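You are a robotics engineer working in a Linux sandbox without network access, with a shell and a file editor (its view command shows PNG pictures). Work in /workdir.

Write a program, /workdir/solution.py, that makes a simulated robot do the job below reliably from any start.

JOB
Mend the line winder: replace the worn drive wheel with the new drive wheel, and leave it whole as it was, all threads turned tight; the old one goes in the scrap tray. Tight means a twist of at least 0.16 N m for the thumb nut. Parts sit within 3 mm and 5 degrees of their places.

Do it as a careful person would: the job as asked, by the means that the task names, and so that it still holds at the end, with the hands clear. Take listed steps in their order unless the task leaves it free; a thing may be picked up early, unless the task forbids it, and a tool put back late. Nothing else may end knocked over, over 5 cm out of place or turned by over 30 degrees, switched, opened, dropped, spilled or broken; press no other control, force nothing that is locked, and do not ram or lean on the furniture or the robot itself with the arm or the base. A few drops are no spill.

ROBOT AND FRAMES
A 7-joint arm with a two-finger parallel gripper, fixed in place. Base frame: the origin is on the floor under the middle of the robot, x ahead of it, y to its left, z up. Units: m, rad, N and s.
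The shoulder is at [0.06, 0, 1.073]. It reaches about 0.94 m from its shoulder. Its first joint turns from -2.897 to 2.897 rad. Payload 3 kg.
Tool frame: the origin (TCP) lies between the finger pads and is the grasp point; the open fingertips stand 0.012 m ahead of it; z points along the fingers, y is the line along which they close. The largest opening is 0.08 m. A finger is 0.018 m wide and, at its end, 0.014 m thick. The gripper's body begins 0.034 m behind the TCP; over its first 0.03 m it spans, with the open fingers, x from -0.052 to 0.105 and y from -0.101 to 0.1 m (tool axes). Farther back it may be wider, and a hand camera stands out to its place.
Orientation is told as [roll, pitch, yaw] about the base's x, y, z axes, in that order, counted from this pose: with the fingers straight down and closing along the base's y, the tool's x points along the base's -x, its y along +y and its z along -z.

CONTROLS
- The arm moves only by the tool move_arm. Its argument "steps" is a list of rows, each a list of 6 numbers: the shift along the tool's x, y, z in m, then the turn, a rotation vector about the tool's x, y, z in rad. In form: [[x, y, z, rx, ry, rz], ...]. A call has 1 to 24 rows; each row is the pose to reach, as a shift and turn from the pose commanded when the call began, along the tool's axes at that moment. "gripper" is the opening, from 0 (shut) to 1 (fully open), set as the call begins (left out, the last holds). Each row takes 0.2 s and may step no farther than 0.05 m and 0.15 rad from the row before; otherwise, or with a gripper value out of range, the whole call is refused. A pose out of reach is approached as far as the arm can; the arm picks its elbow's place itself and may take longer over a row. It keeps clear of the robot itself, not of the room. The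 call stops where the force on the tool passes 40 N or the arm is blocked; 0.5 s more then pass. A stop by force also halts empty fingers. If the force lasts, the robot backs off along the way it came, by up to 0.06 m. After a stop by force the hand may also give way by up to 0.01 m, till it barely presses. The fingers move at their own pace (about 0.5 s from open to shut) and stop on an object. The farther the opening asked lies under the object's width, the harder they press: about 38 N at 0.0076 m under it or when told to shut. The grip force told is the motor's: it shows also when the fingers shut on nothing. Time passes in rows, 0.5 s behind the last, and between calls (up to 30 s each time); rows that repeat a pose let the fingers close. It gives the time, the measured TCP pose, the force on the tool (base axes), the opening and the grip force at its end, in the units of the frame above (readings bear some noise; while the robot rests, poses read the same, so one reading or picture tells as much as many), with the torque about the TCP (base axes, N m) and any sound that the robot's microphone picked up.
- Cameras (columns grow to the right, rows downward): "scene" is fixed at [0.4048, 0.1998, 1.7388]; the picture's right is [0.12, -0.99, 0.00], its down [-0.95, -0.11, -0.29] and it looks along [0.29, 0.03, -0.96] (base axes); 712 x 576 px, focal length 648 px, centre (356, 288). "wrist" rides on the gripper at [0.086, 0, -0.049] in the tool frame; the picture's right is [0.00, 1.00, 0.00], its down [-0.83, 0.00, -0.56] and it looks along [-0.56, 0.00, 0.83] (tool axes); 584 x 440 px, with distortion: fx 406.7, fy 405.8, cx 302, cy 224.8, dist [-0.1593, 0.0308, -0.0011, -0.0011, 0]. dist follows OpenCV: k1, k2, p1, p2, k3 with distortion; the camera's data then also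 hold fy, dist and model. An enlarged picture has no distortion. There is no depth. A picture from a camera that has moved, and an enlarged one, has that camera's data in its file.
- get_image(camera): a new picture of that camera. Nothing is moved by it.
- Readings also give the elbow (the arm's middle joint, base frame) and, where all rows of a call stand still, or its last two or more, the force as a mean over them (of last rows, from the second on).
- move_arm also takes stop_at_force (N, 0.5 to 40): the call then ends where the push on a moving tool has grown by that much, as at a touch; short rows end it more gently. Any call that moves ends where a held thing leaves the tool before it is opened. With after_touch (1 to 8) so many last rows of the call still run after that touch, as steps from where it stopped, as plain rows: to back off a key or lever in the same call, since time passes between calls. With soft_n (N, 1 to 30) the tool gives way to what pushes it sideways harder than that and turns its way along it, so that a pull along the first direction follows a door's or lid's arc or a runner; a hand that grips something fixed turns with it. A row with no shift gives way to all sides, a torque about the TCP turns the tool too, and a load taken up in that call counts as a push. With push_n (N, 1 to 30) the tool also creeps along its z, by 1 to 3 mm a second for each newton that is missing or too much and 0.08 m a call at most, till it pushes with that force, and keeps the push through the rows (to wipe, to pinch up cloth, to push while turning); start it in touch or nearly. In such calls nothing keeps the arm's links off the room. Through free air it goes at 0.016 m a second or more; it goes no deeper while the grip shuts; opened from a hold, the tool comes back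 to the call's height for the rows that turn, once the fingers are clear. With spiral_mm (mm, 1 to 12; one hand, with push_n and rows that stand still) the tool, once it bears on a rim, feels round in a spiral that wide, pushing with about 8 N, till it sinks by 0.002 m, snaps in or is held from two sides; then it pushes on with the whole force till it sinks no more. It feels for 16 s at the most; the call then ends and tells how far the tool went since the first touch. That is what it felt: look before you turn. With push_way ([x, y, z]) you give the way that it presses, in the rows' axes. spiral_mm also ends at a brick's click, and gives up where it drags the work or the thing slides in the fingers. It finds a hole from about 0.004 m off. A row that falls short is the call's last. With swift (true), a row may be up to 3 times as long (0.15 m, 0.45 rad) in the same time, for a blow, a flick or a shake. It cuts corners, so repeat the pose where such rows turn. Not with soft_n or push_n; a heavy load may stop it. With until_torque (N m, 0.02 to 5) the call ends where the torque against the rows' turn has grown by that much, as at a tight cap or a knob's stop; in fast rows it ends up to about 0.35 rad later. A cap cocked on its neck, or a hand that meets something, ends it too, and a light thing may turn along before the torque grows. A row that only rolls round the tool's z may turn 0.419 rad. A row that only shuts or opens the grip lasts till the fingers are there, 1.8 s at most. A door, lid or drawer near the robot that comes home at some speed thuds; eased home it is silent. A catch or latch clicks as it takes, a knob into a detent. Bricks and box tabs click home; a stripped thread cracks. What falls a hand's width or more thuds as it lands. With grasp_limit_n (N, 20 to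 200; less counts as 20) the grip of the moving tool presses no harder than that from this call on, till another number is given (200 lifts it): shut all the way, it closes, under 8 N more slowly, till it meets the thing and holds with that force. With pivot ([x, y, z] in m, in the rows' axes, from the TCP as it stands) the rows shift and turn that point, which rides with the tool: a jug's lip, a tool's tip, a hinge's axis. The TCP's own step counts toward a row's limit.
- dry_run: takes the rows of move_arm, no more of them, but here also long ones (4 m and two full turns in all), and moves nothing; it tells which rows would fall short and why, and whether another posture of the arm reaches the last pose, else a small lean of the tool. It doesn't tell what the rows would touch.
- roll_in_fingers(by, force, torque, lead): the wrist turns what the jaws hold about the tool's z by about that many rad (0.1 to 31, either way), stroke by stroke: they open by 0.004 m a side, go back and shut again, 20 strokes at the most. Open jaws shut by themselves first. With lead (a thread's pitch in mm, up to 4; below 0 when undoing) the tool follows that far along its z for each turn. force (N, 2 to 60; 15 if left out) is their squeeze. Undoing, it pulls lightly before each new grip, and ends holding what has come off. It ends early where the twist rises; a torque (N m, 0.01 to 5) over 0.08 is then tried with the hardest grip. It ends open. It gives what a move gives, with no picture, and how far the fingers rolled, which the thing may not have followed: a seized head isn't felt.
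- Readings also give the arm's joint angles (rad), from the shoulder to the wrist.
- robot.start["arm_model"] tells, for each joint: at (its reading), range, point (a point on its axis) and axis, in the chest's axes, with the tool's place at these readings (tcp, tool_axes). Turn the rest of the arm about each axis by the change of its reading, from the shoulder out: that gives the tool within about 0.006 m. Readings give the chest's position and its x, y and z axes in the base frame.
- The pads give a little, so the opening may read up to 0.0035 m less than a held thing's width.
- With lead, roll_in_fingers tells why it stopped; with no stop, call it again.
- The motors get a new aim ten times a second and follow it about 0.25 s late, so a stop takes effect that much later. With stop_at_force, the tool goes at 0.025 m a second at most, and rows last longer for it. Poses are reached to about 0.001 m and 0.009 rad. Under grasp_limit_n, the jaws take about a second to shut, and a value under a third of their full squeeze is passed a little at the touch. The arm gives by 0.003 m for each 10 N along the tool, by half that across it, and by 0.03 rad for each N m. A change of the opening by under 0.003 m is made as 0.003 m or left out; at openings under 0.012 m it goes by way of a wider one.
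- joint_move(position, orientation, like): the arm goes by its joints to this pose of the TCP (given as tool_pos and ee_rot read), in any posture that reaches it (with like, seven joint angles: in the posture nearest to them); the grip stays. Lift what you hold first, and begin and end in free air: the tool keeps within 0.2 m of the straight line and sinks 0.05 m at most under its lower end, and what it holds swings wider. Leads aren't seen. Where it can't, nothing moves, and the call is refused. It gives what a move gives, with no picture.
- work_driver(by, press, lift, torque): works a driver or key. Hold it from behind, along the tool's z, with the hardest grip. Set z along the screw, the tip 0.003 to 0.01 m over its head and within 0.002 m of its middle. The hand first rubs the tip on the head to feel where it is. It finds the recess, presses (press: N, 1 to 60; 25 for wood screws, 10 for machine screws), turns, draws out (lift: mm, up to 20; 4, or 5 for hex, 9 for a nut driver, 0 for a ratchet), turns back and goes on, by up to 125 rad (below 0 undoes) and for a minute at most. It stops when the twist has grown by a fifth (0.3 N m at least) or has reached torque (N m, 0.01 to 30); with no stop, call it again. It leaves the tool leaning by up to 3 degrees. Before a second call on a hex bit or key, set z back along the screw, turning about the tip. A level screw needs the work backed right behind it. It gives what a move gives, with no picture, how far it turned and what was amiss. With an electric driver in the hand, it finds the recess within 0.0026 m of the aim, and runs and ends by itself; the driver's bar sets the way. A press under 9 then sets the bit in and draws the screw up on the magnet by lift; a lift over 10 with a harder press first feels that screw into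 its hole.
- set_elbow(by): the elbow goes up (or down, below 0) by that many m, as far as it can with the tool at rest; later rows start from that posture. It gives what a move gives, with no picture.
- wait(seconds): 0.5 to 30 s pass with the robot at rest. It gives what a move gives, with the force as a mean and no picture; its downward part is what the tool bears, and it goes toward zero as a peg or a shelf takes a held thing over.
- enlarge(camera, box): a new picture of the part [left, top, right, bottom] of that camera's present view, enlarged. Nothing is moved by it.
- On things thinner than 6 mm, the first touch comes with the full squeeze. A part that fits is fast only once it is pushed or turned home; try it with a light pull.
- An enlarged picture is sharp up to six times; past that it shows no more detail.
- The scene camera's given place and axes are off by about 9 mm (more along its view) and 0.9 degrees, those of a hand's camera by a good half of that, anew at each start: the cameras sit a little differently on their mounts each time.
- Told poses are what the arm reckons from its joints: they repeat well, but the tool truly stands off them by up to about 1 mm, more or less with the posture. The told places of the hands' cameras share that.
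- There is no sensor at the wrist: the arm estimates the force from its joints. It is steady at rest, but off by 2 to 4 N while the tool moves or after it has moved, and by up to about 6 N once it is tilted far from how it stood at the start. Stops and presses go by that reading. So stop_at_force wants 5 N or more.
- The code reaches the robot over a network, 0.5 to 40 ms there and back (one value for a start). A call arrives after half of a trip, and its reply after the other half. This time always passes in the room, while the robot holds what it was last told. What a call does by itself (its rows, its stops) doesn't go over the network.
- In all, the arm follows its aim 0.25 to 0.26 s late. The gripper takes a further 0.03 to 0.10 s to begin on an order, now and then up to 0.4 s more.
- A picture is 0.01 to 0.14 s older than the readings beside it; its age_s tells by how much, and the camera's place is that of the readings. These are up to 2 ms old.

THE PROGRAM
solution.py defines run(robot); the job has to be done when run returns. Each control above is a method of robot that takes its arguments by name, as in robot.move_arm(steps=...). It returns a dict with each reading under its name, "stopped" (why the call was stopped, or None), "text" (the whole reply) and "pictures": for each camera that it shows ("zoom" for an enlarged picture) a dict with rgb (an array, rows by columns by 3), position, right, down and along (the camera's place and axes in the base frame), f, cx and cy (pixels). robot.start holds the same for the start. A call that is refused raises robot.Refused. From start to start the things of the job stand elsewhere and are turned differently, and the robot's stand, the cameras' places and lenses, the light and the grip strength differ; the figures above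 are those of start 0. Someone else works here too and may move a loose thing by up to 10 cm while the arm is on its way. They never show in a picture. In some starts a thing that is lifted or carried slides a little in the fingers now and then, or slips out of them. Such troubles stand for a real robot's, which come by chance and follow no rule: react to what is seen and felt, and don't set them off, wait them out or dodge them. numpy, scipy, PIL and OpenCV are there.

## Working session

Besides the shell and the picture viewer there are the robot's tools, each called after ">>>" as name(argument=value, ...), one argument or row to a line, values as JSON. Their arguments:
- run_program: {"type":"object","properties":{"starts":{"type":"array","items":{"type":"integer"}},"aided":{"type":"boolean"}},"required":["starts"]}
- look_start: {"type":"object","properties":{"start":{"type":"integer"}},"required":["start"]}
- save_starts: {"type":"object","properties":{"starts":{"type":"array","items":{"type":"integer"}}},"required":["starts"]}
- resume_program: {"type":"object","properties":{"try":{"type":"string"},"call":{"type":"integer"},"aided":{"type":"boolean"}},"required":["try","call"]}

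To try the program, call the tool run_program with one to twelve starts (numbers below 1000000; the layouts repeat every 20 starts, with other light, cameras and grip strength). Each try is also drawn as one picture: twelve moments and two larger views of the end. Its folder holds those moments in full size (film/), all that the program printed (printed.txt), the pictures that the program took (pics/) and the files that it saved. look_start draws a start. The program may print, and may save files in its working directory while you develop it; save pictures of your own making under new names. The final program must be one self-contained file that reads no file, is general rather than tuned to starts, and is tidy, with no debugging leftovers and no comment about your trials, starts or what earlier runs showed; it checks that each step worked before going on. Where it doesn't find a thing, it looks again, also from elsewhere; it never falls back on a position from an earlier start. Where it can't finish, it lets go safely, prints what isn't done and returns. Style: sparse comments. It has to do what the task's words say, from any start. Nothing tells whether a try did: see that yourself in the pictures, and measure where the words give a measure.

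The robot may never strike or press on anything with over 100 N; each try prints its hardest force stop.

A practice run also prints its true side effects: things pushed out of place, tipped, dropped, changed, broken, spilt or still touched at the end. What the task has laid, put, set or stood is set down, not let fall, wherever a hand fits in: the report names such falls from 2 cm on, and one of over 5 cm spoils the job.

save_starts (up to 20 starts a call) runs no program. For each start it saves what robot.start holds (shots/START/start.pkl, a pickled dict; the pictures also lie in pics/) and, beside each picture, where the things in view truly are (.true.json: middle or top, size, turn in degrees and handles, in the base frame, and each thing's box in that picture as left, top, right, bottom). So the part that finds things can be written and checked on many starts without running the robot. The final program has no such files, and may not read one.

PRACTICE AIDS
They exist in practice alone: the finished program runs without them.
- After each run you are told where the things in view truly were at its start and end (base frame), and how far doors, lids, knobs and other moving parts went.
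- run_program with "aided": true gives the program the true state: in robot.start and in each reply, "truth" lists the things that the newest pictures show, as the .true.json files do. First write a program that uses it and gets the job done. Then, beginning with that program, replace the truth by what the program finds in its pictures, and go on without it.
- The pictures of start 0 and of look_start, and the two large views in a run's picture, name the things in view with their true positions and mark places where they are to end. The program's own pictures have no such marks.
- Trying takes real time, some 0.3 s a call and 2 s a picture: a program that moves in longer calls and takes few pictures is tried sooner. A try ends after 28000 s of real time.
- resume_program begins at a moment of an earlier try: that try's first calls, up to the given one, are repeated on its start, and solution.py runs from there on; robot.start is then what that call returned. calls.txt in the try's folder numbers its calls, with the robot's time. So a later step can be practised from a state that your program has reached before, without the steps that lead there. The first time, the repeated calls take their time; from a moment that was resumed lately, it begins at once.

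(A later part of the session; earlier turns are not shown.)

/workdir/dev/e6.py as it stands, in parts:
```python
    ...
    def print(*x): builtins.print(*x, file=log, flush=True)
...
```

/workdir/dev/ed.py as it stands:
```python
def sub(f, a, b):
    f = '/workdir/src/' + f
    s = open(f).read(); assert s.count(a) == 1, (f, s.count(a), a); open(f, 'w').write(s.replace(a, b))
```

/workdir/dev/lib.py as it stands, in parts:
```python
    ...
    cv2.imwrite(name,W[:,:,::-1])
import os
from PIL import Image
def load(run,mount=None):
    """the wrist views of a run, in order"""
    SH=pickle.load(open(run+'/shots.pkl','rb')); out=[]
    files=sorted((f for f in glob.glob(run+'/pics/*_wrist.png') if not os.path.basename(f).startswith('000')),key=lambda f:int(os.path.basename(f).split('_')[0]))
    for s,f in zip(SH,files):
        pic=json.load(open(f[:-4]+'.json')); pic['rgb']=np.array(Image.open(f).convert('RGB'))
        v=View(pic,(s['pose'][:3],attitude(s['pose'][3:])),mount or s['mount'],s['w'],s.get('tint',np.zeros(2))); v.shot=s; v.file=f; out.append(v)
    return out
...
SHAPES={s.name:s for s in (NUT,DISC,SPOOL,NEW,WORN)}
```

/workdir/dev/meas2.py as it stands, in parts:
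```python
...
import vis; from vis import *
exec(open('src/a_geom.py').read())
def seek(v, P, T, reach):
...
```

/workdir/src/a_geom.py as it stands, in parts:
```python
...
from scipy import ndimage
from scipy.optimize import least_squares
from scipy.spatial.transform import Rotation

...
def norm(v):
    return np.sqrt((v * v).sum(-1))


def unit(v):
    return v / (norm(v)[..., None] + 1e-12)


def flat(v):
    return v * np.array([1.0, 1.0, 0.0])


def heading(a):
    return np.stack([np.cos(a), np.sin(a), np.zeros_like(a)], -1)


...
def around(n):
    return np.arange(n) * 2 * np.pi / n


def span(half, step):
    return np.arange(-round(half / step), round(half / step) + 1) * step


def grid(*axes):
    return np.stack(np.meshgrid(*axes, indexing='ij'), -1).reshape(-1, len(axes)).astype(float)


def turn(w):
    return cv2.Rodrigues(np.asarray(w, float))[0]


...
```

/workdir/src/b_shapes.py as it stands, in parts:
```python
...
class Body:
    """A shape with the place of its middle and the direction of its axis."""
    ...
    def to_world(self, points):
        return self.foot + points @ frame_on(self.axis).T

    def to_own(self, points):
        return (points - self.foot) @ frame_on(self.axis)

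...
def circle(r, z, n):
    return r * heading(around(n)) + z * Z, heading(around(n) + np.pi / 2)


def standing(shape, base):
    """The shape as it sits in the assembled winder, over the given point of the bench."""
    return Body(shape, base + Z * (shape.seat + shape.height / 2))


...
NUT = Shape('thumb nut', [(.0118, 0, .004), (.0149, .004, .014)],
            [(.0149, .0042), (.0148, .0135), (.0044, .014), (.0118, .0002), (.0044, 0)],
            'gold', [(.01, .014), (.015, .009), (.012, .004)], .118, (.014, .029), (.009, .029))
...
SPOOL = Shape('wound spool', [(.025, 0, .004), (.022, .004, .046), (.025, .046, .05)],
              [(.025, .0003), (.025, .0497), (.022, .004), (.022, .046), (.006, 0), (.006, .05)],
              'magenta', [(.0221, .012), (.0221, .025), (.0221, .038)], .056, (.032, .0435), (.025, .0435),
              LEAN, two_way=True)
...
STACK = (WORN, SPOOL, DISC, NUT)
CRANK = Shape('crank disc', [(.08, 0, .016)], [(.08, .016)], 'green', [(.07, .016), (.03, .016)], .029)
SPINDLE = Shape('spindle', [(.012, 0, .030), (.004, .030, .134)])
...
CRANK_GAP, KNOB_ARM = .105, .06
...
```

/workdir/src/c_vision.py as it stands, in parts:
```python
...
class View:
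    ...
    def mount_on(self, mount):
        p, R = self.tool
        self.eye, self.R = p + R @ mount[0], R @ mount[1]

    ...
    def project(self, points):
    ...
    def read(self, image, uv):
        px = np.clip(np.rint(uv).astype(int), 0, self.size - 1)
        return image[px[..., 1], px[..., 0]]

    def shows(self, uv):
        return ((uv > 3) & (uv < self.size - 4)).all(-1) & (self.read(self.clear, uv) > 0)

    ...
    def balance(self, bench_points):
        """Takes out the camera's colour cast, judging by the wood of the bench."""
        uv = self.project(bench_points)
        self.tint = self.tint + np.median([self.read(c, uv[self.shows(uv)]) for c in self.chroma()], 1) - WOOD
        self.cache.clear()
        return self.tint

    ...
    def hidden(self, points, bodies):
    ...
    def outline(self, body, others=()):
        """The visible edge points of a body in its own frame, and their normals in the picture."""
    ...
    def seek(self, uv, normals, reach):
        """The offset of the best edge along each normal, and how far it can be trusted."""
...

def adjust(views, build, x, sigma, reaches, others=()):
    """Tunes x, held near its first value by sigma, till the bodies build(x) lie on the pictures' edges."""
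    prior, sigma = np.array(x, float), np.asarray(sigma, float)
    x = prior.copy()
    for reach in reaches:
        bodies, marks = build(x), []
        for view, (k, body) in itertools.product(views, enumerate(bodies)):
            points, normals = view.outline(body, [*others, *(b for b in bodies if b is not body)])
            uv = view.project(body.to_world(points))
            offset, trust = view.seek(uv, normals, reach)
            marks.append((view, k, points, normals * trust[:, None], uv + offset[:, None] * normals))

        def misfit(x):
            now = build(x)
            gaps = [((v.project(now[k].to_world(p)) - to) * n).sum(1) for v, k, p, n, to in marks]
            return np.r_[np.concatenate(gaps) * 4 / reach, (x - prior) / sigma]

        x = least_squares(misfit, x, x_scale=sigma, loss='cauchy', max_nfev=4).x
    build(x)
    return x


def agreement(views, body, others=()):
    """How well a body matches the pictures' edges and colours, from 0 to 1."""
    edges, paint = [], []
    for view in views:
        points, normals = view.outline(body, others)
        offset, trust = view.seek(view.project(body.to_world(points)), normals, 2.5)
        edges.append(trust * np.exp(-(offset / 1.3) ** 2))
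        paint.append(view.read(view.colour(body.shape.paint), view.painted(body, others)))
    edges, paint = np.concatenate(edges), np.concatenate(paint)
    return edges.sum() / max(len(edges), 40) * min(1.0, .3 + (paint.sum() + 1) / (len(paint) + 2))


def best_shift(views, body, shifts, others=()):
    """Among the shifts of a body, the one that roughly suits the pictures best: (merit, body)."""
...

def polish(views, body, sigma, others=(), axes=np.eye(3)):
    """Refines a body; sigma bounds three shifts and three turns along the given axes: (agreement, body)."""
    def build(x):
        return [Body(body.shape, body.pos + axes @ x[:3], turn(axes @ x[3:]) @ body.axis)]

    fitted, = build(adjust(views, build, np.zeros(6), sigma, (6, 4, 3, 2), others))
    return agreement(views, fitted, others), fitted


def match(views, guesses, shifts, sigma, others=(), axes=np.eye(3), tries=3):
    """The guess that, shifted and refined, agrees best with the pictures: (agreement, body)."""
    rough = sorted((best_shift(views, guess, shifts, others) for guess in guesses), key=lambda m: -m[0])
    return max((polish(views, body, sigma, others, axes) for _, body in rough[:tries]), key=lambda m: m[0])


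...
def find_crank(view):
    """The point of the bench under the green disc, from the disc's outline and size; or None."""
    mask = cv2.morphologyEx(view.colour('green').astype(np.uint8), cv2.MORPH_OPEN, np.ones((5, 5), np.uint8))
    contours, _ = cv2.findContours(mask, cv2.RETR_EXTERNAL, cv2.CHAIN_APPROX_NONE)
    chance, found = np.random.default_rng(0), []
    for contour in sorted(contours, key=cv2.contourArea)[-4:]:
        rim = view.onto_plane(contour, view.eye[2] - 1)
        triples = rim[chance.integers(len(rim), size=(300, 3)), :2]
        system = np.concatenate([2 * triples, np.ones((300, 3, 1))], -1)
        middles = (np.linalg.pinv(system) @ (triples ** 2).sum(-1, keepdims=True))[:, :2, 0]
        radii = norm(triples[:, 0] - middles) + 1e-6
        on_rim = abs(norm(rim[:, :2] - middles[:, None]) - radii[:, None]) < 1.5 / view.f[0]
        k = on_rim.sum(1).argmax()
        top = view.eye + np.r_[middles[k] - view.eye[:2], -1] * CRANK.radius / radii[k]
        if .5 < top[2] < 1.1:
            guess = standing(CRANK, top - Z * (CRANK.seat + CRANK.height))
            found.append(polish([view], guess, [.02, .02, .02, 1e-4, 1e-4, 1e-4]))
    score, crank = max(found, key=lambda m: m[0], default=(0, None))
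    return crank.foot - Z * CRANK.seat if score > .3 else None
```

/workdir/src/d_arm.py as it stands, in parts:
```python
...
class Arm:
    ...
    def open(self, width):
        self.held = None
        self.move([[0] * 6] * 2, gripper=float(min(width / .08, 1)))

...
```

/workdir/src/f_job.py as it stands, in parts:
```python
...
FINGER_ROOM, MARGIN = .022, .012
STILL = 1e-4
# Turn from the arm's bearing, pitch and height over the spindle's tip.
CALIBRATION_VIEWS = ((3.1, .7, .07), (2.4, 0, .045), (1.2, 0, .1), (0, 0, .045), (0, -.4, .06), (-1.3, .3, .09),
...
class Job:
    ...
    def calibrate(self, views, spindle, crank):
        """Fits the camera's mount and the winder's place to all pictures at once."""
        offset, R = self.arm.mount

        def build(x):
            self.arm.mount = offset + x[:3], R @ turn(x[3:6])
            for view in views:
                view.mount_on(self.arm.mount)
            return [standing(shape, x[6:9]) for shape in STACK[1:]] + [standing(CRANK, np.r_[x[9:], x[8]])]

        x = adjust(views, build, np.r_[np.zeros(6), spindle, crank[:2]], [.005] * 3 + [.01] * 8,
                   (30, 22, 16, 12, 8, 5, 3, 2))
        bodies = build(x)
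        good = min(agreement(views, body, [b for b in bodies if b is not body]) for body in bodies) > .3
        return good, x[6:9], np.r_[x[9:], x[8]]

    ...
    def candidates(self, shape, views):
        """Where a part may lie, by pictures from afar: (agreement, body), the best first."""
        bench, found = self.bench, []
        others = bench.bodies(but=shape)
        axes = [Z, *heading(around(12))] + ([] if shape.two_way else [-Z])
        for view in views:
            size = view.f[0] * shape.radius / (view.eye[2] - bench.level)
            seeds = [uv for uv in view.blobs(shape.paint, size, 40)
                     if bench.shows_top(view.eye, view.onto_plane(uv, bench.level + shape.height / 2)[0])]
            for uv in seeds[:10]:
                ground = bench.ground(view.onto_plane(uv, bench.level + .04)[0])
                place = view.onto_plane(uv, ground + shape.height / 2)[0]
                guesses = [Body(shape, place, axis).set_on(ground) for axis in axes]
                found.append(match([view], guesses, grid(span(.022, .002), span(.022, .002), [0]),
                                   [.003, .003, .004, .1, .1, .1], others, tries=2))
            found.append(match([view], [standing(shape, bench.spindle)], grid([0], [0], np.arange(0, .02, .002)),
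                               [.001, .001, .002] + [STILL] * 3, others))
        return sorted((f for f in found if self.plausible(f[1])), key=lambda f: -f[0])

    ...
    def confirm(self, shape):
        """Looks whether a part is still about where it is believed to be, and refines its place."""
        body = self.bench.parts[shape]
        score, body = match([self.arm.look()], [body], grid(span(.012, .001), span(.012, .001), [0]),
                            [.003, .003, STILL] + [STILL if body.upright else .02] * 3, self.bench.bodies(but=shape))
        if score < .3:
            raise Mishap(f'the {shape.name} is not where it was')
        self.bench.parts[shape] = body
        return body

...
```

View /workdir/pics/a.png

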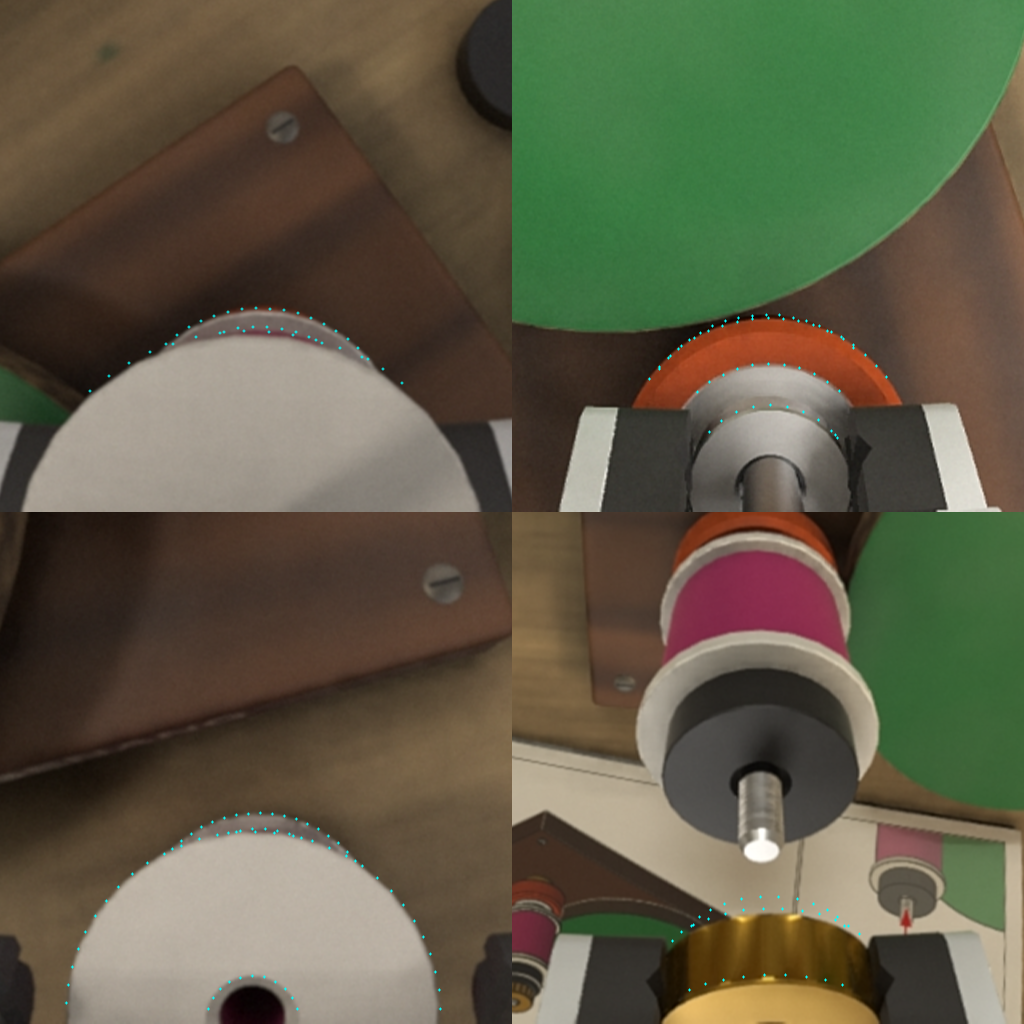

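```bash
cd /workdir; python3 - <<'E'
exec(open('/workdir/dev/ed.py').read())
s=open('src/c_vision.py').read()
a=s.index('def adjust('); b=s.index('def agreement(')
s=s[:a]+'''def adjust(views, build, first, sigma, reaches, others=()):
    """Tunes x, held near its first value by sigma, till the bodies build(x) lie on the pictures' edges."""
    scale = np.diag(np.asarray(sigma, float))[:, np.nonzero(sigma)[0]]
    u, steps = np.zeros(scale.shape[1]), np.eye(scale.shape[1])
    for reach in reaches:
        bodies, marks = build(first + scale @ u), []
        for view, (k, body) in itertools.product(views, enumerate(bodies)):
            points, normals = view.outline(body, [*others, *(b for b in bodies if b is not body)])
            uv = view.project(body.to_world(points))
            offset, trust = view.seek(uv, normals, reach)
            marks.append((view, k, points, normals * trust[:, None] * 4 / reach, uv + offset[:, None] * normals))

        def misfit(u):
            now = build(first + scale @ u)
            return np.concatenate([((v.project(now[k].to_world(p)) - to) * n).sum(1) for v, k, p, n, to in marks])

        gaps, change = misfit(u), np.zeros_like(u)
        slopes = np.array([misfit(u + .01 * step) - gaps for step in steps]) / .01
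        for _ in range(6):
            weighted = slopes / (1 + (gaps + change @ slopes) ** 2)
            change = -np.linalg.solve(weighted @ slopes.T + steps, weighted @ gaps + u)
        u = u + change
    return first + scale @ u


'''+s[b:]
open('src/c_vision.py','w').write(s)
sub('a_geom.py','from scipy.optimize import least_squares\n','')
sub('c_vision.py','[.02, .02, .02, 1e-4, 1e-4, 1e-4]','[.02, .02, .02, 0, 0, 0]')
s=open('src/f_job.py').read().replace('STILL = 1e-4\n','').replace('[.001, .001, .002] + [STILL] * 3','[.001, .001, .002, 0, 0, 0]').replace('[.003, .003, STILL] + [STILL if body.upright else .02] * 3','[.003, .003, 0] + [0 if body.upright else .02] * 3')
open('src/f_job.py','w').write(s)
E
sed -i 's/^import os$/import os\nfrom scipy.optimize import least_squares/' dev/lib.py
cat > dev/t11.py <<'E'
exec(open('dev/lib.py').read())
import sys
class FakeArm: pass
def prep(run):
    V=load(run); m=V[0].shot['mount']
    V=[v for v in V if np.allclose(v.shot['mount'][0],m[0])][:10]
    view=V[0]; crank=find_crank(view)
    tint=view.balance(crank + np.concatenate([circle(r, 0, 60)[0] for r in (.12, .14, .16)]))
    for v in V[1:]: v.tint=tint
    places = crank + CRANK_GAP * heading(around(180))
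    merits = [sum(best_shift([view], standing(shape, p), np.zeros((1, 3)))[0] for shape in (SPOOL, NUT)) for p in places]
    T=[v.shot['truth']['wound spool']['centre'] for v in V if 'wound spool' in v.shot['truth']][0]
    return V,m,places[np.argmax(merits)],crank,np.r_[T[:2],.74]
RUNS=sorted(glob.glob('runs/008_*')+glob.glob('runs/009_start0')+glob.glob('runs/012_start10?'))
def evaluate(D,verbose=True):
    E=[]
    for run,(V,m,s,c,T) in D.items():
        j=Job.__new__(Job); j.arm=FakeArm(); j.arm.mount=m
        good,s2,c2=j.calibrate(V,s,c); E.append((s2-T)*1e3)
        if verbose:
            B=[standing(sh,s2) for sh in STACK[1:]]+[standing(CRANK,c2)]
            print(run[5:],good,((s-T)*1e3).round(1),E[-1].round(1),(j.arm.mount[0]*1e3).round(1),np.array([agreement(V,b,[o for o in B if o is not b]) for b in B]).round(2))
    E=np.array(E); print('mean',E.mean(0).round(2),'sd',E.std(0).round(2),'max',abs(E).max(0).round(1))
if __name__=='__main__':
    D={r:prep(r) for r in RUNS}; t=time.time(); evaluate(D); print(time.time()-t)
    SPOOL.rings+= [(.025,.0037),(.025,.0463)]; evaluate(D)
E
python3 dev/t11.py
```

```text
Traceback (most recent call last):
  File "/workdir/dev/t11.py", line 25, in <module>
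    D={r:prep(r) for r in RUNS}; t=time.time(); evaluate(D); print(time.time()-t)
         ~~~~^^^
  File "/workdir/dev/t11.py", line 12, in prep
    T=[v.shot['truth']['wound spool']['centre'] for v in V if 'wound spool' in v.shot['truth']][0]
                                                                               ~~~~~~^^^^^^^^^
KeyError: 'truth'
```

```bash
cd /workdir; cat dev/t6.py | head -30; python3 -c "
import pickle;s=pickle.load(open('runs/008_start1/shots.pkl','rb'));print(len(s),s[0].keys())"; ls shots/1; ls shots/1/pics
```

```text
exec(open('dev/lib.py').read())
ims=[];cal={}
for s in (1,3,4,6,9,10,13,15,16,17,18,19):
    V=load(f'runs/008_start{s}')
    T={t['name']:t for t in json.load(open(f'shots/{s}/pics/000_scene.true.json'))['things']}
    St=np.r_[T['wound spool']['centre'][:2],.74]
    crank=find_crank(V[0]); v=V[0]
    best=max(around(180),key=lambda a:sum(best_shift([v],standing(s,crank+CRANK_GAP*heading(a)),np.zeros((1,3)))[0] for s in (SPOOL,NUT)))
    S=crank+CRANK_GAP*heading(best); m0=V[0].shot['mount']
    def build(x):
        global mount
        mount=(m0[0]+x[:3],m0[1]@turn(x[3:6]))
        for v in V: v.mount_on(mount)
        return [standing(sh,x[6:9]) for sh in(NUT,DISC,SPOOL)]+[standing(CRANK,np.r_[x[9:11],x[8]])]
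    t=time.time()
    x=adjust(V,build,np.r_[np.zeros(6),S,crank[:2]],[.005]*3+[.01]*3+[.01]*5,(30,22,16,12,8,5,3,2))
    B=build(x)
    print(s,(S-St)*1e3,(x[6:9]-St)*1e3,'gap',round(norm(x[6:8]-x[9:11]),4),x[:6]*1e3,[float(round(agreement(V,b,[o for o in B if o is not b]),2)) for b in B],round(time.time()-t,1))
    cal[s]=(mount,x)
    S=x[6:9];U=unit(np.r_[x[9:11]-x[6:8],0]);W=np.cross(U,Z)
    us=np.arange(.5,-.45,-.005); vs=np.arange(.35,-.3,-.005)
    P=S+us[None,:,None]*U+vs[:,None,None]*W
    w=share(V[:4],P,'wood',B); p=share(V[:4],P,'pale',B); g=share(V[:4],P,'grey',B)
    im=np.nan_to_num(np.stack([w,p,g],-1),nan=.3)
    ims.append(cv2.resize((im*255).astype(np.uint8),None,fx=2,fy=2,interpolation=cv2.INTER_NEAREST))
pickle.dump(cal,open('dev/cal8.pkl','wb'))
sheet(ims,4)
10 dict_keys(['tag', 'pose', 'w', 'mount'])
pics
start.pkl
000_scene.json
000_scene.png
000_scene.true.json
000_wrist.json
000_wrist.png
000_wrist.true.json
```

```bash
cd /workdir; python3 - <<'E'
s=open('dev/t11.py').read()
s=s.replace("T=[v.shot['truth']['wound spool']['centre'] for v in V if 'wound spool' in v.shot['truth']][0]","T={t['name']:t for t in json.load(open('shots/%d/pics/000_scene.true.json'%(int(run.split('start')[1])%20)))['things']}['wound spool']['centre']")
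open('dev/t11.py','w').write(s)
E
python3 dev/t11.py
```

```text
008_start1 True [1.3 2.4 5.5] [-0.6  0.  -0.5] [ 83.6   2.1 -44.1] [0.78 0.63 0.63 0.85]
008_start10 True [-3.4 -0.6 -4. ] [-0.4  0.4  0. ] [ 88.5   1.  -51.7] [0.74 0.6  0.61 0.84]
008_start13 True [-2.5 -4.3  6.4] [-0.1 -0.9  0. ] [ 83.2  -2.5 -44.1] [0.68 0.58 0.61 0.82]
008_start15 True [-4.   1.6  3.4] [-0.5  0.6  0.5] [ 85.2   3.7 -45.3] [0.78 0.67 0.67 0.89]
008_start16 True [-0.5 -6.4  8.8] [ 0.2 -0.1  0.8] [ 84.6  -3.3 -40.3] [0.79 0.61 0.68 0.87]
008_start17 True [ -2.6   1.2 -11.3] [-0.4  0.4  0.6] [ 91.4   0.8 -59.1] [0.81 0.67 0.65 0.84]
008_start18 False [ -4.3   1.7 -10.1] [-0.6  0.6 -5.6] [ 87.8  -0.7 -55.9] [0.34 0.24 0.32 0.52]
008_start19 True [  2.3  -0.5 -13.5] [0.1 0.5 1.5] [ 92.1  -1.2 -60.2] [0.78 0.57 0.64 0.84]
008_start3 True [-3.   0.4 11.1] [-0.5 -0.3 -0.3] [ 78.6   1.5 -39.8] [0.76 0.61 0.68 0.81]
008_start4 True [ 0.8 -3.8  3.6] [-0.2 -0.2  0.9] [ 87.9  -0.5 -45.6] [0.74 0.52 0.69 0.8 ]
008_start6 True [-2.6 -1.9 -8. ] [-0.6  0.9  0.2] [ 90.4   0.9 -56.1] [0.79 0.65 0.67 0.86]
008_start9 True [-1.6 -2.1  4. ] [-0.6  0.5  0.1] [ 86.   -1.7 -42.8] [0.76 0.51 0.61 0.82]
009_start0 True [ 4.  -7.8  2.1] [ 0.  -0.7  0.6] [ 85.6  -4.1 -47.4] [0.77 0.65 0.64 0.8 ]
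012_start101 False [8.8 0.6 7.8] [2.2 0.6 5.6] [ 85.4  -3.3 -45.8] [0.25 0.32 0.23 0.55]
012_start102 False [-8.1 -0.2 -9.4] [-3.5  0.5 -7.2] [ 86.    3.5 -55.3] [0.22 0.17 0.23 0.37]
012_start103 True [-2.1 -0.8 10.8] [-0.5 -0.1 -0.1] [ 82.3   2.3 -39.3] [0.75 0.56 0.67 0.84]
012_start104 True [  0.   2. -12.] [-0.2 -0.3  0.5] [ 90.2   0.9 -60. ] [0.75 0.59 0.66 0.85]
012_start105 True [-3.2  1.6  4.9] [ 0.4 -0.3  0.5] [ 87.7   1.6 -42.8] [0.8  0.59 0.64 0.82]
012_start106 True [ 5.3 -0.8  7.6] [-0.5  0.1  0.9] [ 77.   -0.5 -44.9] [0.74 0.66 0.68 0.8 ]
mean [-0.33  0.11 -0.04] sd [0.97 0.48 2.53] max [3.5 0.9 7.2]
47.11642932891846
008_start1 True [1.3 2.4 5.5] [-0.6 -0.  -0.4] [ 83.5   2.1 -44.2] [0.77 0.63 0.64 0.84]
008_start10 True [-3.4 -0.6 -4. ] [-0.4  0.3  0.1] [ 88.4   1.  -51.6] [0.72 0.62 0.61 0.83]
008_start13 True [-2.5 -4.3  6.4] [-0.1 -0.9 -0.1] [ 83.2  -2.5 -44. ] [0.7  0.6  0.61 0.82]
008_start15 True [-4.   1.6  3.4] [-0.5  0.6  0.5] [ 85.1   3.6 -45.3] [0.77 0.65 0.67 0.89]
008_start16 True [-0.5 -6.4  8.8] [ 0.2 -0.2  0.8] [ 84.6  -3.3 -40.2] [0.78 0.61 0.68 0.87]
008_start17 True [ -2.6   1.2 -11.3] [-0.4  0.4  0.7] [ 91.3   0.8 -59.2] [0.78 0.66 0.66 0.84]
008_start18 True [ -4.3   1.7 -10.1] [-0.7  0.9  0.6] [ 93.5  -0.7 -57.8] [0.78 0.6  0.68 0.84]
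008_start19 True [  2.3  -0.5 -13.5] [0.1 0.5 1.6] [ 92.1  -1.2 -60.1] [0.75 0.57 0.64 0.84]
008_start3 True [-3.   0.4 11.1] [-0.5 -0.3 -0.3] [ 78.6   1.5 -39.8] [0.75 0.61 0.69 0.8 ]
008_start4 True [ 0.8 -3.8  3.6] [-0.2 -0.2  0.9] [ 87.9  -0.6 -45.5] [0.73 0.52 0.69 0.8 ]
008_start6 True [-2.6 -1.9 -8. ] [-0.6  0.9  0.2] [ 90.3   0.8 -56.2] [0.76 0.65 0.66 0.86]
008_start9 True [-1.6 -2.1  4. ] [-0.6  0.5  0.2] [ 85.9  -1.7 -42.9] [0.73 0.49 0.62 0.81]
009_start0 True [ 4.  -7.8  2.1] [ 0.  -0.7  0.5] [ 85.6  -4.1 -47.3] [0.76 0.65 0.64 0.8 ]
012_start101 False [8.8 0.6 7.8] [2.2 0.6 7.5] [ 87.1  -3.5 -46.5] [0.23 0.29 0.21 0.53]
012_start102 False [-8.1 -0.2 -9.4] [-3.4  0.6 -7.3] [ 86.4   3.5 -54.6] [0.21 0.17 0.22 0.36]
012_start103 True [-2.1 -0.8 10.8] [-0.5 -0.1 -0.1] [ 82.2   2.3 -39.2] [0.74 0.55 0.68 0.83]
012_start104 True [  0.   2. -12.] [-0.2 -0.3  0.6] [ 90.2   0.9 -60. ] [0.72 0.58 0.66 0.85]
012_start105 True [-3.2  1.6  4.9] [ 0.4 -0.3  0.6] [ 87.7   1.6 -42.9] [0.78 0.6  0.65 0.81]
012_start106 True [ 5.3 -0.8  7.6] [-0.4  0.1  1. ] [ 77.4  -0.6 -44.6] [0.69 0.63 0.66 0.78]
mean [-0.32  0.13  0.41] sd [0.96 0.51 2.44] max [3.4 0.9 7.5]
```

```bash
cd /workdir; cat > dev/t12.py <<'E'
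__name__='x'
exec(open('dev/t11.py').read())
D={r:prep(r) for r in RUNS if r[5:] in('008_start18','008_start19','012_start101','012_start102','008_start3','012_start104')}
src=open('src/c_vision.py').read(); a=src[src.index('def adjust('):src.index('def agreement(')]
for k in (4,2,1):
    exec(a.replace('* 4 / reach',f'* max({k} / reach, 2 * (reach < 4))')); print('k',k); evaluate(D)
exec(a.replace('for reach in reaches:','for reach in np.repeat(reaches,2):')); print('twice'); evaluate(D)
E
python3 dev/t12.py
```

```text
k 4
008_start18 False [ -4.3   1.7 -10.1] [-0.6  0.6 -5.7] [ 87.8  -0.7 -55.8] [0.34 0.24 0.33 0.52]
008_start19 True [  2.3  -0.5 -13.5] [0.1 0.5 1.5] [ 92.1  -1.2 -60.2] [0.78 0.56 0.64 0.84]
008_start3 True [-3.   0.4 11.1] [-0.5 -0.3 -0.4] [ 78.6   1.5 -39.8] [0.75 0.61 0.68 0.81]
012_start101 False [8.8 0.6 7.8] [2.2 0.6 5.6] [ 85.3  -3.3 -45.9] [0.25 0.32 0.23 0.55]
012_start102 False [-8.1 -0.2 -9.4] [-3.5  0.5 -7.3] [ 86.1   3.5 -55.3] [0.22 0.17 0.22 0.37]
012_start104 True [  0.   2. -12.] [-0.2 -0.3  0.5] [ 90.2   0.9 -60. ] [0.75 0.59 0.65 0.85]
mean [-0.43  0.26 -0.94] sd [1.66 0.41 4.38] max [3.5 0.6 7.3]
k 2
008_start18 False [ -4.3   1.7 -10.1] [-0.7  0.7 -4.8] [ 88.   -0.7 -57.2] [0.31 0.21 0.33 0.53]
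008_start19 True [  2.3  -0.5 -13.5] [0.2 0.4 0.4] [ 90.9  -1.1 -60.1] [0.64 0.47 0.43 0.76]
008_start3 True [-3.   0.4 11.1] [-0.5 -0.3 -0.3] [ 78.6   1.5 -39.8] [0.76 0.61 0.68 0.81]
012_start101 False [8.8 0.6 7.8] [ 2.6 -0.6  7. ] [ 82.1  -4.6 -50.3] [0.25 0.27 0.25 0.55]
012_start102 False [-8.1 -0.2 -9.4] [-3.5  0.6 -6.7] [ 85.9   3.3 -55.3] [0.22 0.16 0.22 0.36]
012_start104 True [  0.   2. -12.] [-0.2 -0.3  0.5] [ 90.2   0.9 -60. ] [0.75 0.59 0.65 0.85]
mean [-0.36  0.09 -0.65] sd [1.79 0.52 4.38] max [3.5 0.7 7. ]
k 1
008_start18 False [ -4.3   1.7 -10.1] [-0.9  0.8 -4.8] [ 87.8  -0.8 -57.2] [0.31 0.22 0.33 0.52]
008_start19 False [  2.3  -0.5 -13.5] [ 0.5  0.3 -3.6] [ 88.5  -1.3 -58. ] [0.4  0.28 0.34 0.55]
008_start3 True [-3.   0.4 11.1] [-0.5 -0.3 -0.3] [ 78.6   1.5 -39.8] [0.75 0.61 0.69 0.81]
012_start101 False [8.8 0.6 7.8] [ 2.7 -0.5  6.8] [ 83.4  -4.8 -51.4] [0.22 0.27 0.25 0.42]
012_start102 False [-8.1 -0.2 -9.4] [-3.5  0.5 -7.3] [ 86.1   3.6 -55.2] [0.22 0.17 0.22 0.37]
012_start104 True [  0.   2. -12.] [-0.2 -0.3  0.5] [ 90.2   0.9 -60. ] [0.75 0.59 0.65 0.85]
mean [-0.33  0.08 -1.44] sd [1.85 0.48 4.51] max [3.5 0.8 7.3]
twice
008_start18 True [ -4.3   1.7 -10.1] [-0.7  0.9  0.7] [ 93.5  -0.7 -57.9] [0.8  0.6  0.68 0.84]
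008_start19 True [  2.3  -0.5 -13.5] [0.1 0.5 1.5] [ 92.2  -1.2 -60.1] [0.77 0.57 0.64 0.84]
008_start3 True [-3.   0.4 11.1] [-0.5 -0.3 -0.4] [ 78.6   1.5 -39.8] [0.75 0.61 0.68 0.81]
012_start101 True [8.8 0.6 7.8] [-0.3  0.4  1.1] [ 78.7  -3.8 -44.7] [0.71 0.68 0.62 0.87]
012_start102 True [-8.1 -0.2 -9.4] [-0.7 -0.1 -0.3] [ 96.9   4.8 -54. ] [0.76 0.59 0.65 0.87]
012_start104 True [  0.   2. -12.] [-0.2 -0.3  0.5] [ 90.2   0.9 -60. ] [0.75 0.59 0.65 0.85]
mean [-0.38  0.18  0.52] sd [0.28 0.46 0.69] max [0.7 0.9 1.5]
```

```bash
cd /workdir; cat > dev/t12.py <<'E'
__name__='x'
exec(open('dev/t11.py').read())
import sys
part=int(sys.argv[1]); rng=np.random.default_rng(part)
def cal(V,m,spindle,crank,coarse):
    offset,R=m; out={}
    def build(x):
        out['m']=offset + x[:3], R @ turn(x[3:6])
        for view in V: view.mount_on(out['m'])
        return [standing(shape, x[6:9]) for shape in STACK[1:]] + [standing(CRANK, np.r_[x[9:], x[8]])]
    x=np.r_[np.zeros(6), spindle, crank[:2]]; sg=np.array([.005] * 3 + [.01] * 8)
    if coarse:
        for wide in (.02,.008):
            B=build(x); marks=[]
            for v in V:
                for k in (0,2,3):
                    if v.shows(v.project(B[k].pos)):
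                        sh=grid(span(wide,wide/12),span(wide,wide/12),[0])@v.R.T
                        marks.append((v,k,v.project(best_shift([v],B[k],sh,[b for b in B if b is not B[k]])[1].pos)))
            x0=x.copy()
            def mis(u):
                B=build(x0+u*sg); return np.r_[np.concatenate([v.project(B[k].pos)-uv for v,k,uv in marks])/3,u]
            x=x0+sg*least_squares(mis,np.zeros(11),loss='soft_l1').x
        x=adjust(V,build,x,sg,(12,8,8,5,5,3,3,2))
    else:
        x=adjust(V,build,x,sg,np.repeat((30, 22, 16, 12, 8, 5, 3, 2),2))
    B=build(x)
    return min(agreement(V,b,[o for o in B if o is not b]) for b in B),x[6:9],np.r_[x[9:],x[8]],out['m']
for r in RUNS[part::2]:
    V,m,s,c,T=prep(r); q,s,c,m=cal(V,m,s,c,False)
    for rep in range(2):
        d=rng.normal(0,.008,3); m2=(m[0]+d,m[1]@turn(rng.normal(0,.012,3)))
        for v in V: v.mount_on(m2)
        view=V[0]; c2=find_crank(view); places = c2 + CRANK_GAP * heading(around(180))
        merits = [sum(best_shift([view], standing(shape, p), np.zeros((1, 3)))[0] for shape in (SPOOL, NUT)) for p in places]
        s2=places[np.argmax(merits)]; o=[]
        for coarse in (0,1):
            t=time.time(); q,s3,_,_=cal(V,m2,s2,c2,coarse); o.append('%.2f %s %.0fs'%(q,((s3-T)*1e3).round(1),time.time()-t))
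        print(r[5:],(d*1e3).round(0),*o,flush=True)
E
export OMP_NUM_THREADS=1; python3 dev/t12.py 0 > /tmp/o0 & python3 dev/t12.py 1 > /tmp/o1; wait; cat /tmp/o0 /tmp/o1
```

```text
008_start1 [ 1. -1.  5.] 0.63 [-0.6 -0.  -0.5] 3s 0.63 [-0.6 -0.  -0.5] 3s
008_start1 [10.  8. -6.] 0.63 [-0.6 -0.  -0.5] 3s 0.63 [-0.6 -0.  -0.5] 2s
008_start13 [-19.  -2. -10.] 0.14 [-16.   -7.9  -6.9] 3s 0.60 [-0.1 -0.9 -0.1] 4s
008_start13 [ 3.  8. -1.] 0.60 [-0.1 -0.9 -0. ] 4s 0.60 [-0.1 -0.9 -0. ] 2s
008_start16 [ 7.  1. -6.] 0.61 [ 0.2 -0.1  0.8] 5s 0.61 [ 0.2 -0.1  0.8] 4s
008_start16 [-8. -2. -1.] 0.32 [-0.7  0.  -0. ] 4s 0.61 [ 0.2 -0.1  0.8] 3s
008_start18 [-5. -1.  6.] 0.60 [-0.7  0.9  0.7] 4s 0.60 [-0.7  0.9  0.6] 3s
008_start18 [11.  6.  2.] 0.15 [ 6.6 -4.1  6.4] 6s 0.60 [-0.7  0.9  0.6] 4s
008_start3 [14. 11.  3.] 0.16 [6.1 3.6 8.9] 4s 0.61 [-0.5 -0.3 -0.3] 4s
008_start3 [-10.   3.   3.] 0.17 [-1.3 -1.2 -9.6] 4s 0.61 [-0.5 -0.3 -0.3] 2s
008_start6 [-3. -9. 14.] 0.65 [-0.6  0.9  0.2] 2s 0.65 [-0.6  0.9  0.2] 3s
008_start6 [13. 11.  5.] 0.65 [-0.6  0.9  0.2] 3s 0.65 [-0.6  0.9  0.2] 2s
009_start0 [ 8. -5. 15.] 0.64 [ 0.  -0.7  0.6] 2s 0.64 [ 0.  -0.7  0.6] 3s
009_start0 [ 0. 16.  2.] 0.65 [ 0.  -0.7  0.6] 3s 0.64 [ 0.  -0.7  0.6] 2s
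012_start102 [-10.   5.   5.] 0.59 [-0.7 -0.1 -0.3] 4s 0.60 [-0.7 -0.1 -0.3] 4s
012_start102 [-2. 13. -3.] 0.27 [-2.4 -4.4  4.9] 4s 0.59 [-0.7 -0.1 -0.3] 2s
012_start104 [  1.  -5. -11.] 0.59 [-0.2 -0.3  0.5] 3s 0.59 [-0.2 -0.3  0.5] 3s
012_start104 [-1. -9.  7.] 0.59 [-0.2 -0.3  0.5] 5s 0.59 [-0.2 -0.3  0.5] 3s
012_start106 [-18.   3.  -5.] 0.12 [-13.  -11.6  -3.1] 4s 0.66 [-0.5  0.1  0.9] 5s
012_start106 [ 6. -6. 11.] 0.66 [-0.5  0.1  0.9] 4s 0.66 [-0.5  0.1  0.9] 1s
008_start10 [3. 7. 3.] 0.60 [-0.4  0.4  0. ] 5s 0.60 [-0.4  0.4  0. ] 3s
008_start10 [-4.  5.  3.] 0.60 [-0.4  0.4  0. ] 4s 0.60 [-0.4  0.4  0. ] 2s
008_start15 [-6. -1. -4.] 0.67 [-0.5  0.6  0.5] 4s 0.67 [-0.5  0.6  0.5] 4s
008_start15 [-6. -2.  0.] 0.67 [-0.5  0.6  0.5] 3s 0.67 [-0.5  0.6  0.5] 3s
008_start17 [-22. -15.  -1.] 0.15 [-24.5   6.1  -4.9] 4s 0.13 [-8.4  2.9 -5.5] 4s
008_start17 [17. -9. -3.] 0.11 [10.  12.3 12.7] 4s 0.22 [-0.3  0.5 15.8] 2s
008_start19 [ -4. -13.   1.] 0.15 [  0.   19.4 -18. ] 3s 0.57 [0.1 0.5 1.5] 2s
008_start19 [-1. -8. -1.] 0.57 [0.1 0.5 1.5] 3s 0.56 [0.1 0.5 1.5] 1s
008_start4 [5. 7. 3.] 0.52 [-0.2 -0.2  0.9] 5s 0.52 [-0.2 -0.2  0.9] 4s
008_start4 [ 7. -9.  7.] 0.20 [1.  4.3 3.2] 3s 0.52 [-0.2 -0.2  0.9] 2s
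008_start9 [ 0.  2. -8.] 0.51 [-0.6  0.5  0.1] 2s 0.50 [-0.6  0.5  0.1] 4s
008_start9 [  2.   6. -13.] 0.51 [-0.6  0.5  0.1] 3s 0.51 [-0.6  0.5  0.1] 1s
012_start101 [-6.  6.  2.] 0.63 [-0.3  0.4  1.1] 3s 0.62 [-0.2  0.4  1.1] 3s
012_start101 [-1. -4.  6.] 0.62 [-0.2  0.4  1.1] 3s 0.63 [-0.2  0.4  1.1] 2s
012_start103 [ 7.  5. -5.] 0.56 [-0.5 -0.1 -0.1] 3s 0.56 [-0.5 -0.1 -0.1] 4s
012_start103 [ 7.  2. -1.] 0.56 [-0.5 -0.1 -0.1] 2s 0.56 [-0.5 -0.1 -0.1] 2s
012_start105 [ -1.   0. -11.] 0.59 [ 0.4 -0.3  0.6] 4s 0.59 [ 0.4 -0.3  0.5] 5s
012_start105 [-1.  5. 10.] 0.59 [ 0.4 -0.3  0.5] 3s 0.59 [ 0.4 -0.3  0.5] 2s
```

```bash
cd /workdir; python3 - <<'E'
exec(open('/workdir/dev/ed.py').read())
s=open('src/c_vision.py').read()
a=s.index('def adjust('); b=s.index('def agreement('); c=s.index('def polish(')
s=s[:a]+s[b:c]+'''def edge_marks(view, body, others, reach):
    """Points of a body, the pixels where the nearest edges put them, and the weighted directions that count."""
    points, normals = view.outline(body, others)
    uv = view.project(body.to_world(points))
    offset, trust = view.seek(uv, normals, reach)
    return points, uv + offset[:, None] * normals, normals * trust[:, None] * 4 / reach


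def place_marks(view, body, others, reach):
    """The same for the body's middle, sought within a reach in metres."""
    steps = span(reach, reach / 12)
    uv = view.project(best_shift([view], body, grid(steps, steps, [0]) @ view.R.T, others)[1].pos)
    return body.to_own(body.pos)[None], uv, np.eye(2) * view.shows(view.project(body.pos)) * .002 / reach


def adjust(views, build, first, sigma, reaches, others=(), marker=edge_marks):
    """Tunes x, held near its first value by sigma, till the bodies build(x) suit the pictures."""
    scale = np.diag(np.asarray(sigma, float))[:, np.nonzero(sigma)[0]]
    u, steps = np.zeros(scale.shape[1]), np.eye(scale.shape[1])
    for reach in reaches:
        bodies = build(first + scale @ u)
        marks = [(view, k, *marker(view, body, [*others, *(b for b in bodies if b is not body)], reach))
                 for view in views for k, body in enumerate(bodies)]

        def misfit(u):
            now = build(first + scale @ u)
            return np.concatenate([((v.project(now[k].to_world(p)) - uv) * n).sum(1) for v, k, p, uv, n in marks])

        gaps, change = misfit(u), np.zeros_like(u)
        slopes = np.array([misfit(u + .01 * step) - gaps for step in steps]) / .01
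        for _ in range(8):
            weighted = slopes / (1 + (gaps + change @ slopes) ** 2)
            change = -np.linalg.solve(weighted @ slopes.T + steps, weighted @ gaps + u)
        u = u + change
    return first + scale @ u


'''+s[c:]
open('src/c_vision.py','w').write(s)
sub('f_job.py','''        x = adjust(views, build, np.r_[np.zeros(6), spindle, crank[:2]], [.005] * 3 + [.01] * 8,
                   (30, 22, 16, 12, 8, 5, 3, 2))
        bodies = build(x)
        good = min(agreement(views, body, [b for b in bodies if b is not body]) for body in bodies) > .3
''','''        sigma = [.007] * 3 + [.01] * 8
        x = adjust(views, build, np.r_[np.zeros(6), spindle, crank[:2]], sigma, (.024, .016, .008), marker=place_marks)
        x = adjust(views, build, x, sigma, (12, 8, 8, 5, 5, 3, 3, 2))
        bodies = build(x)
        good = min(agreement(views, body, [b for b in bodies if b is not body]) for body in bodies) > .38
''')
E
cat > dev/t12.py <<'E'
__name__='x'
exec(open('dev/t11.py').read())
import sys
part=int(sys.argv[1]); rng=np.random.default_rng(part); M={}
def cal(V,m,s,c):
    j=Job.__new__(Job); j.arm=FakeArm(); j.arm.mount=m
    return (*j.calibrate(V,s,c),j.arm.mount)
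for r in sorted(glob.glob('runs/009_*')+glob.glob('runs/012_*'))[part::2]:
    V,m,s,c,T=prep(r); q,s,c,m=cal(V,m,s,c); M[r]=(m,s,c); o=[q,((s-T)*1e3).round(1)]
    for rep in range(3):
        d=rng.normal(0,.009,3); m2=(m[0]+d,m[1]@turn(rng.normal(0,.012,3)))
        for v in V: v.mount_on(m2)
        view=V[0]; c2=find_crank(view); places = c2 + CRANK_GAP * heading(around(180))
        merits = [sum(best_shift([view], standing(shape, p), np.zeros((1, 3)))[0] for shape in (SPOOL, NUT)) for p in places]
        q,s3,_,_=cal(V,m2,places[np.argmax(merits)],c2); o.append('%.0f:%s %.1f'%(norm(d)*1e3,q,norm(s3-s)*1e3))
    print(r[5:],*o,flush=True)
pickle.dump(M,open(f'dev/mounts{part}.pkl','wb'))
E
export OMP_NUM_THREADS=1; python3 dev/t12.py 0 > /tmp/o0 & python3 dev/t12.py 1 > /tmp/o1; wait; cat /tmp/o0 /tmp/o1
```

```text
009_start0 True [ 0.  -0.7  0.6] 6:True 0.0 16:True 0.0 24:True 0.0
009_start16 True [ 0.2 -0.1  0.5] 10:True 0.0 11:True 0.0 9:True 0.0
012_start101 True [-0.3  0.4  1.1] 9:True 0.0 14:True 0.0 20:True 0.0
012_start103 True [-0.5 -0.1 -0.1] 13:True 0.0 19:True 0.0 19:True 0.0
012_start105 True [ 0.4 -0.3  0.5] 20:True 0.0 18:True 0.0 14:True 0.0
012_start13 True [-0.2 -1.   0.5] 15:True 0.0 13:True 0.0 13:True 0.0
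009_start13 True [-0.1 -0.7 -0.3] 9:True 0.0 8:True 0.0 8:True 0.0
009_start19 True [0.3 0.5 0.9] 7:True 0.0 30:False 25.8 22:True 0.0
012_start102 True [-0.7 -0.1 -0.3] 16:True 0.0 9:True 0.0 10:True 0.0
012_start104 True [-0.2 -0.3  0.5] 15:True 0.0 9:True 0.0 16:True 0.0
012_start106 True [-0.5  0.1  0.9] 10:True 0.0 8:True 0.0 12:True 0.0
012_start16 True [ 0.2 -0.2  0.6] 8:True 0.0 13:True 0.0 13:True 0.0
```

```bash
cd /workdir; cat > dev/data.py <<'E'
exec(open('dev/lib.py').read())
import collections
M={**pickle.load(open('dev/mounts0.pkl','rb')),**pickle.load(open('dev/mounts1.pkl','rb'))}
ITEMS=[]
for r,(m,s,c) in M.items():
    V=load(r,m); Tsp=[v.shot['truth']['wound spool']['centre'] for v in V if 'wound spool' in v.shot['truth']][0]
    off=s-np.r_[Tsp[:2],.74]; n=collections.Counter()
    for v in V[10:]:
        tag=v.shot['tag']
        if tag not in('confirm','check_grip'): continue
        tr={k:Body(SHAPES[k],np.array(t['centre'])+off) for k,t in v.shot['truth'].items() if k in SHAPES and t.get('tilt',0)<3}
        if not tr: continue
        k=min(tr,key=lambda k:norm(tr[k].foot+Z*SHAPES[k].hold[0]-v.tool[0]+Z*0)+9*(bool(v.shot['held']) and v.shot['held'][0]!=k))
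        if norm(flat(tr[k].pos-v.tool[0]))>.008 or (v.shot['held'] and v.shot['held'][0]!=k): continue
        n[k,tag]+=1
        if n[k,tag]>8: continue
        others=[b for j,b in tr.items() if j!=k]+[standing(SPINDLE,s),standing(CRANK,c)]
        ITEMS.append((r[5:],v,tag,tr[k],others))
E
cat > dev/t13.py <<'E'
exec(open('dev/data.py').read())
np.set_printoptions(precision=2)
print(collections.Counter((b.shape.name[:5],t) for _,_,t,b,_ in ITEMS))
SPOOL.rings+= [(.025,.0037),(.025,.0463)]
rows=collections.defaultdict(list)
for r,v,tag,b,others in ITEMS:
    sh=b.shape
    q,b=match([v],[b],grid(span(.002,.0005),span(.002,.0005),[0]),[.001,.001,0,0,0,0],others)
    for k,(rr,z) in enumerate(sh.rings):
        P,T_=circle(rr,z,90); W=b.to_world(P); ok=~v.hidden(W,[b]+others)
        if ok.sum()<5: continue
        uv=v.project(W[ok]); t=unit(v.project(W[ok]+1e-4*T_[ok])-uv); nn=np.stack([-t[:,1],t[:,0]],1)
        off,w=v.seek(uv,nn,4); dr=((v.project(W[ok]+1e-3*unit(flat(P[ok])))-uv)*nn).sum(1); dz=((v.project(W[ok]+1e-3*Z)-uv)*nn).sum(1)
        rows[sh.name,k,tag].append(np.c_[dr,dz,off,w])
for (n,k,tag),o in sorted(rows.items()):
    o=np.concatenate(o); tr=(o[:,3]>.5).mean(); o=o[o[:,3]>.5]
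    if len(o)<20: continue
    r_=least_squares(lambda d:np.r_[o[:,:2]@d-o[:,2],d*2],[0,0],loss='cauchy',f_scale=.5)
    print(n[:5],SHAPES[n].rings[k],tag[:5],'d',r_.x,'n',len(o),'trust %.2f'%tr,'med before %.2f after %.2f'%(np.median(abs(o[:,2])),np.median(abs(r_.fun))),'dz/dr %.2f'%np.median(o[:,1]/o[:,0]))
E
python3 dev/t13.py
```

```text
Still running in the background as job /tmp/bash_jobs.1000/ef87a5d45fd3 (pid 3406).
```

```bash
cd /workdir; free -m; ps aux --sort=-%mem | head -4 | cut -c1-150; cat /tmp/bash_jobs.1000/ef87a5d45fd3/stdout
```

```text
               total        used        free      shared  buff/cache   available
Mem:            3984        3899          84          13          35          84
Swap:              0           0           0
USER       PID %CPU %MEM    VSZ   RSS TTY      STAT START   TIME COMMAND
root         1  0.3  0.3  65508 13124 ?        S<Ll 13:44   0:47 /process_api --firecracker-init --addr 0.0.0.0:2024 --max-ws-buffer-size 32768 --bloc
```

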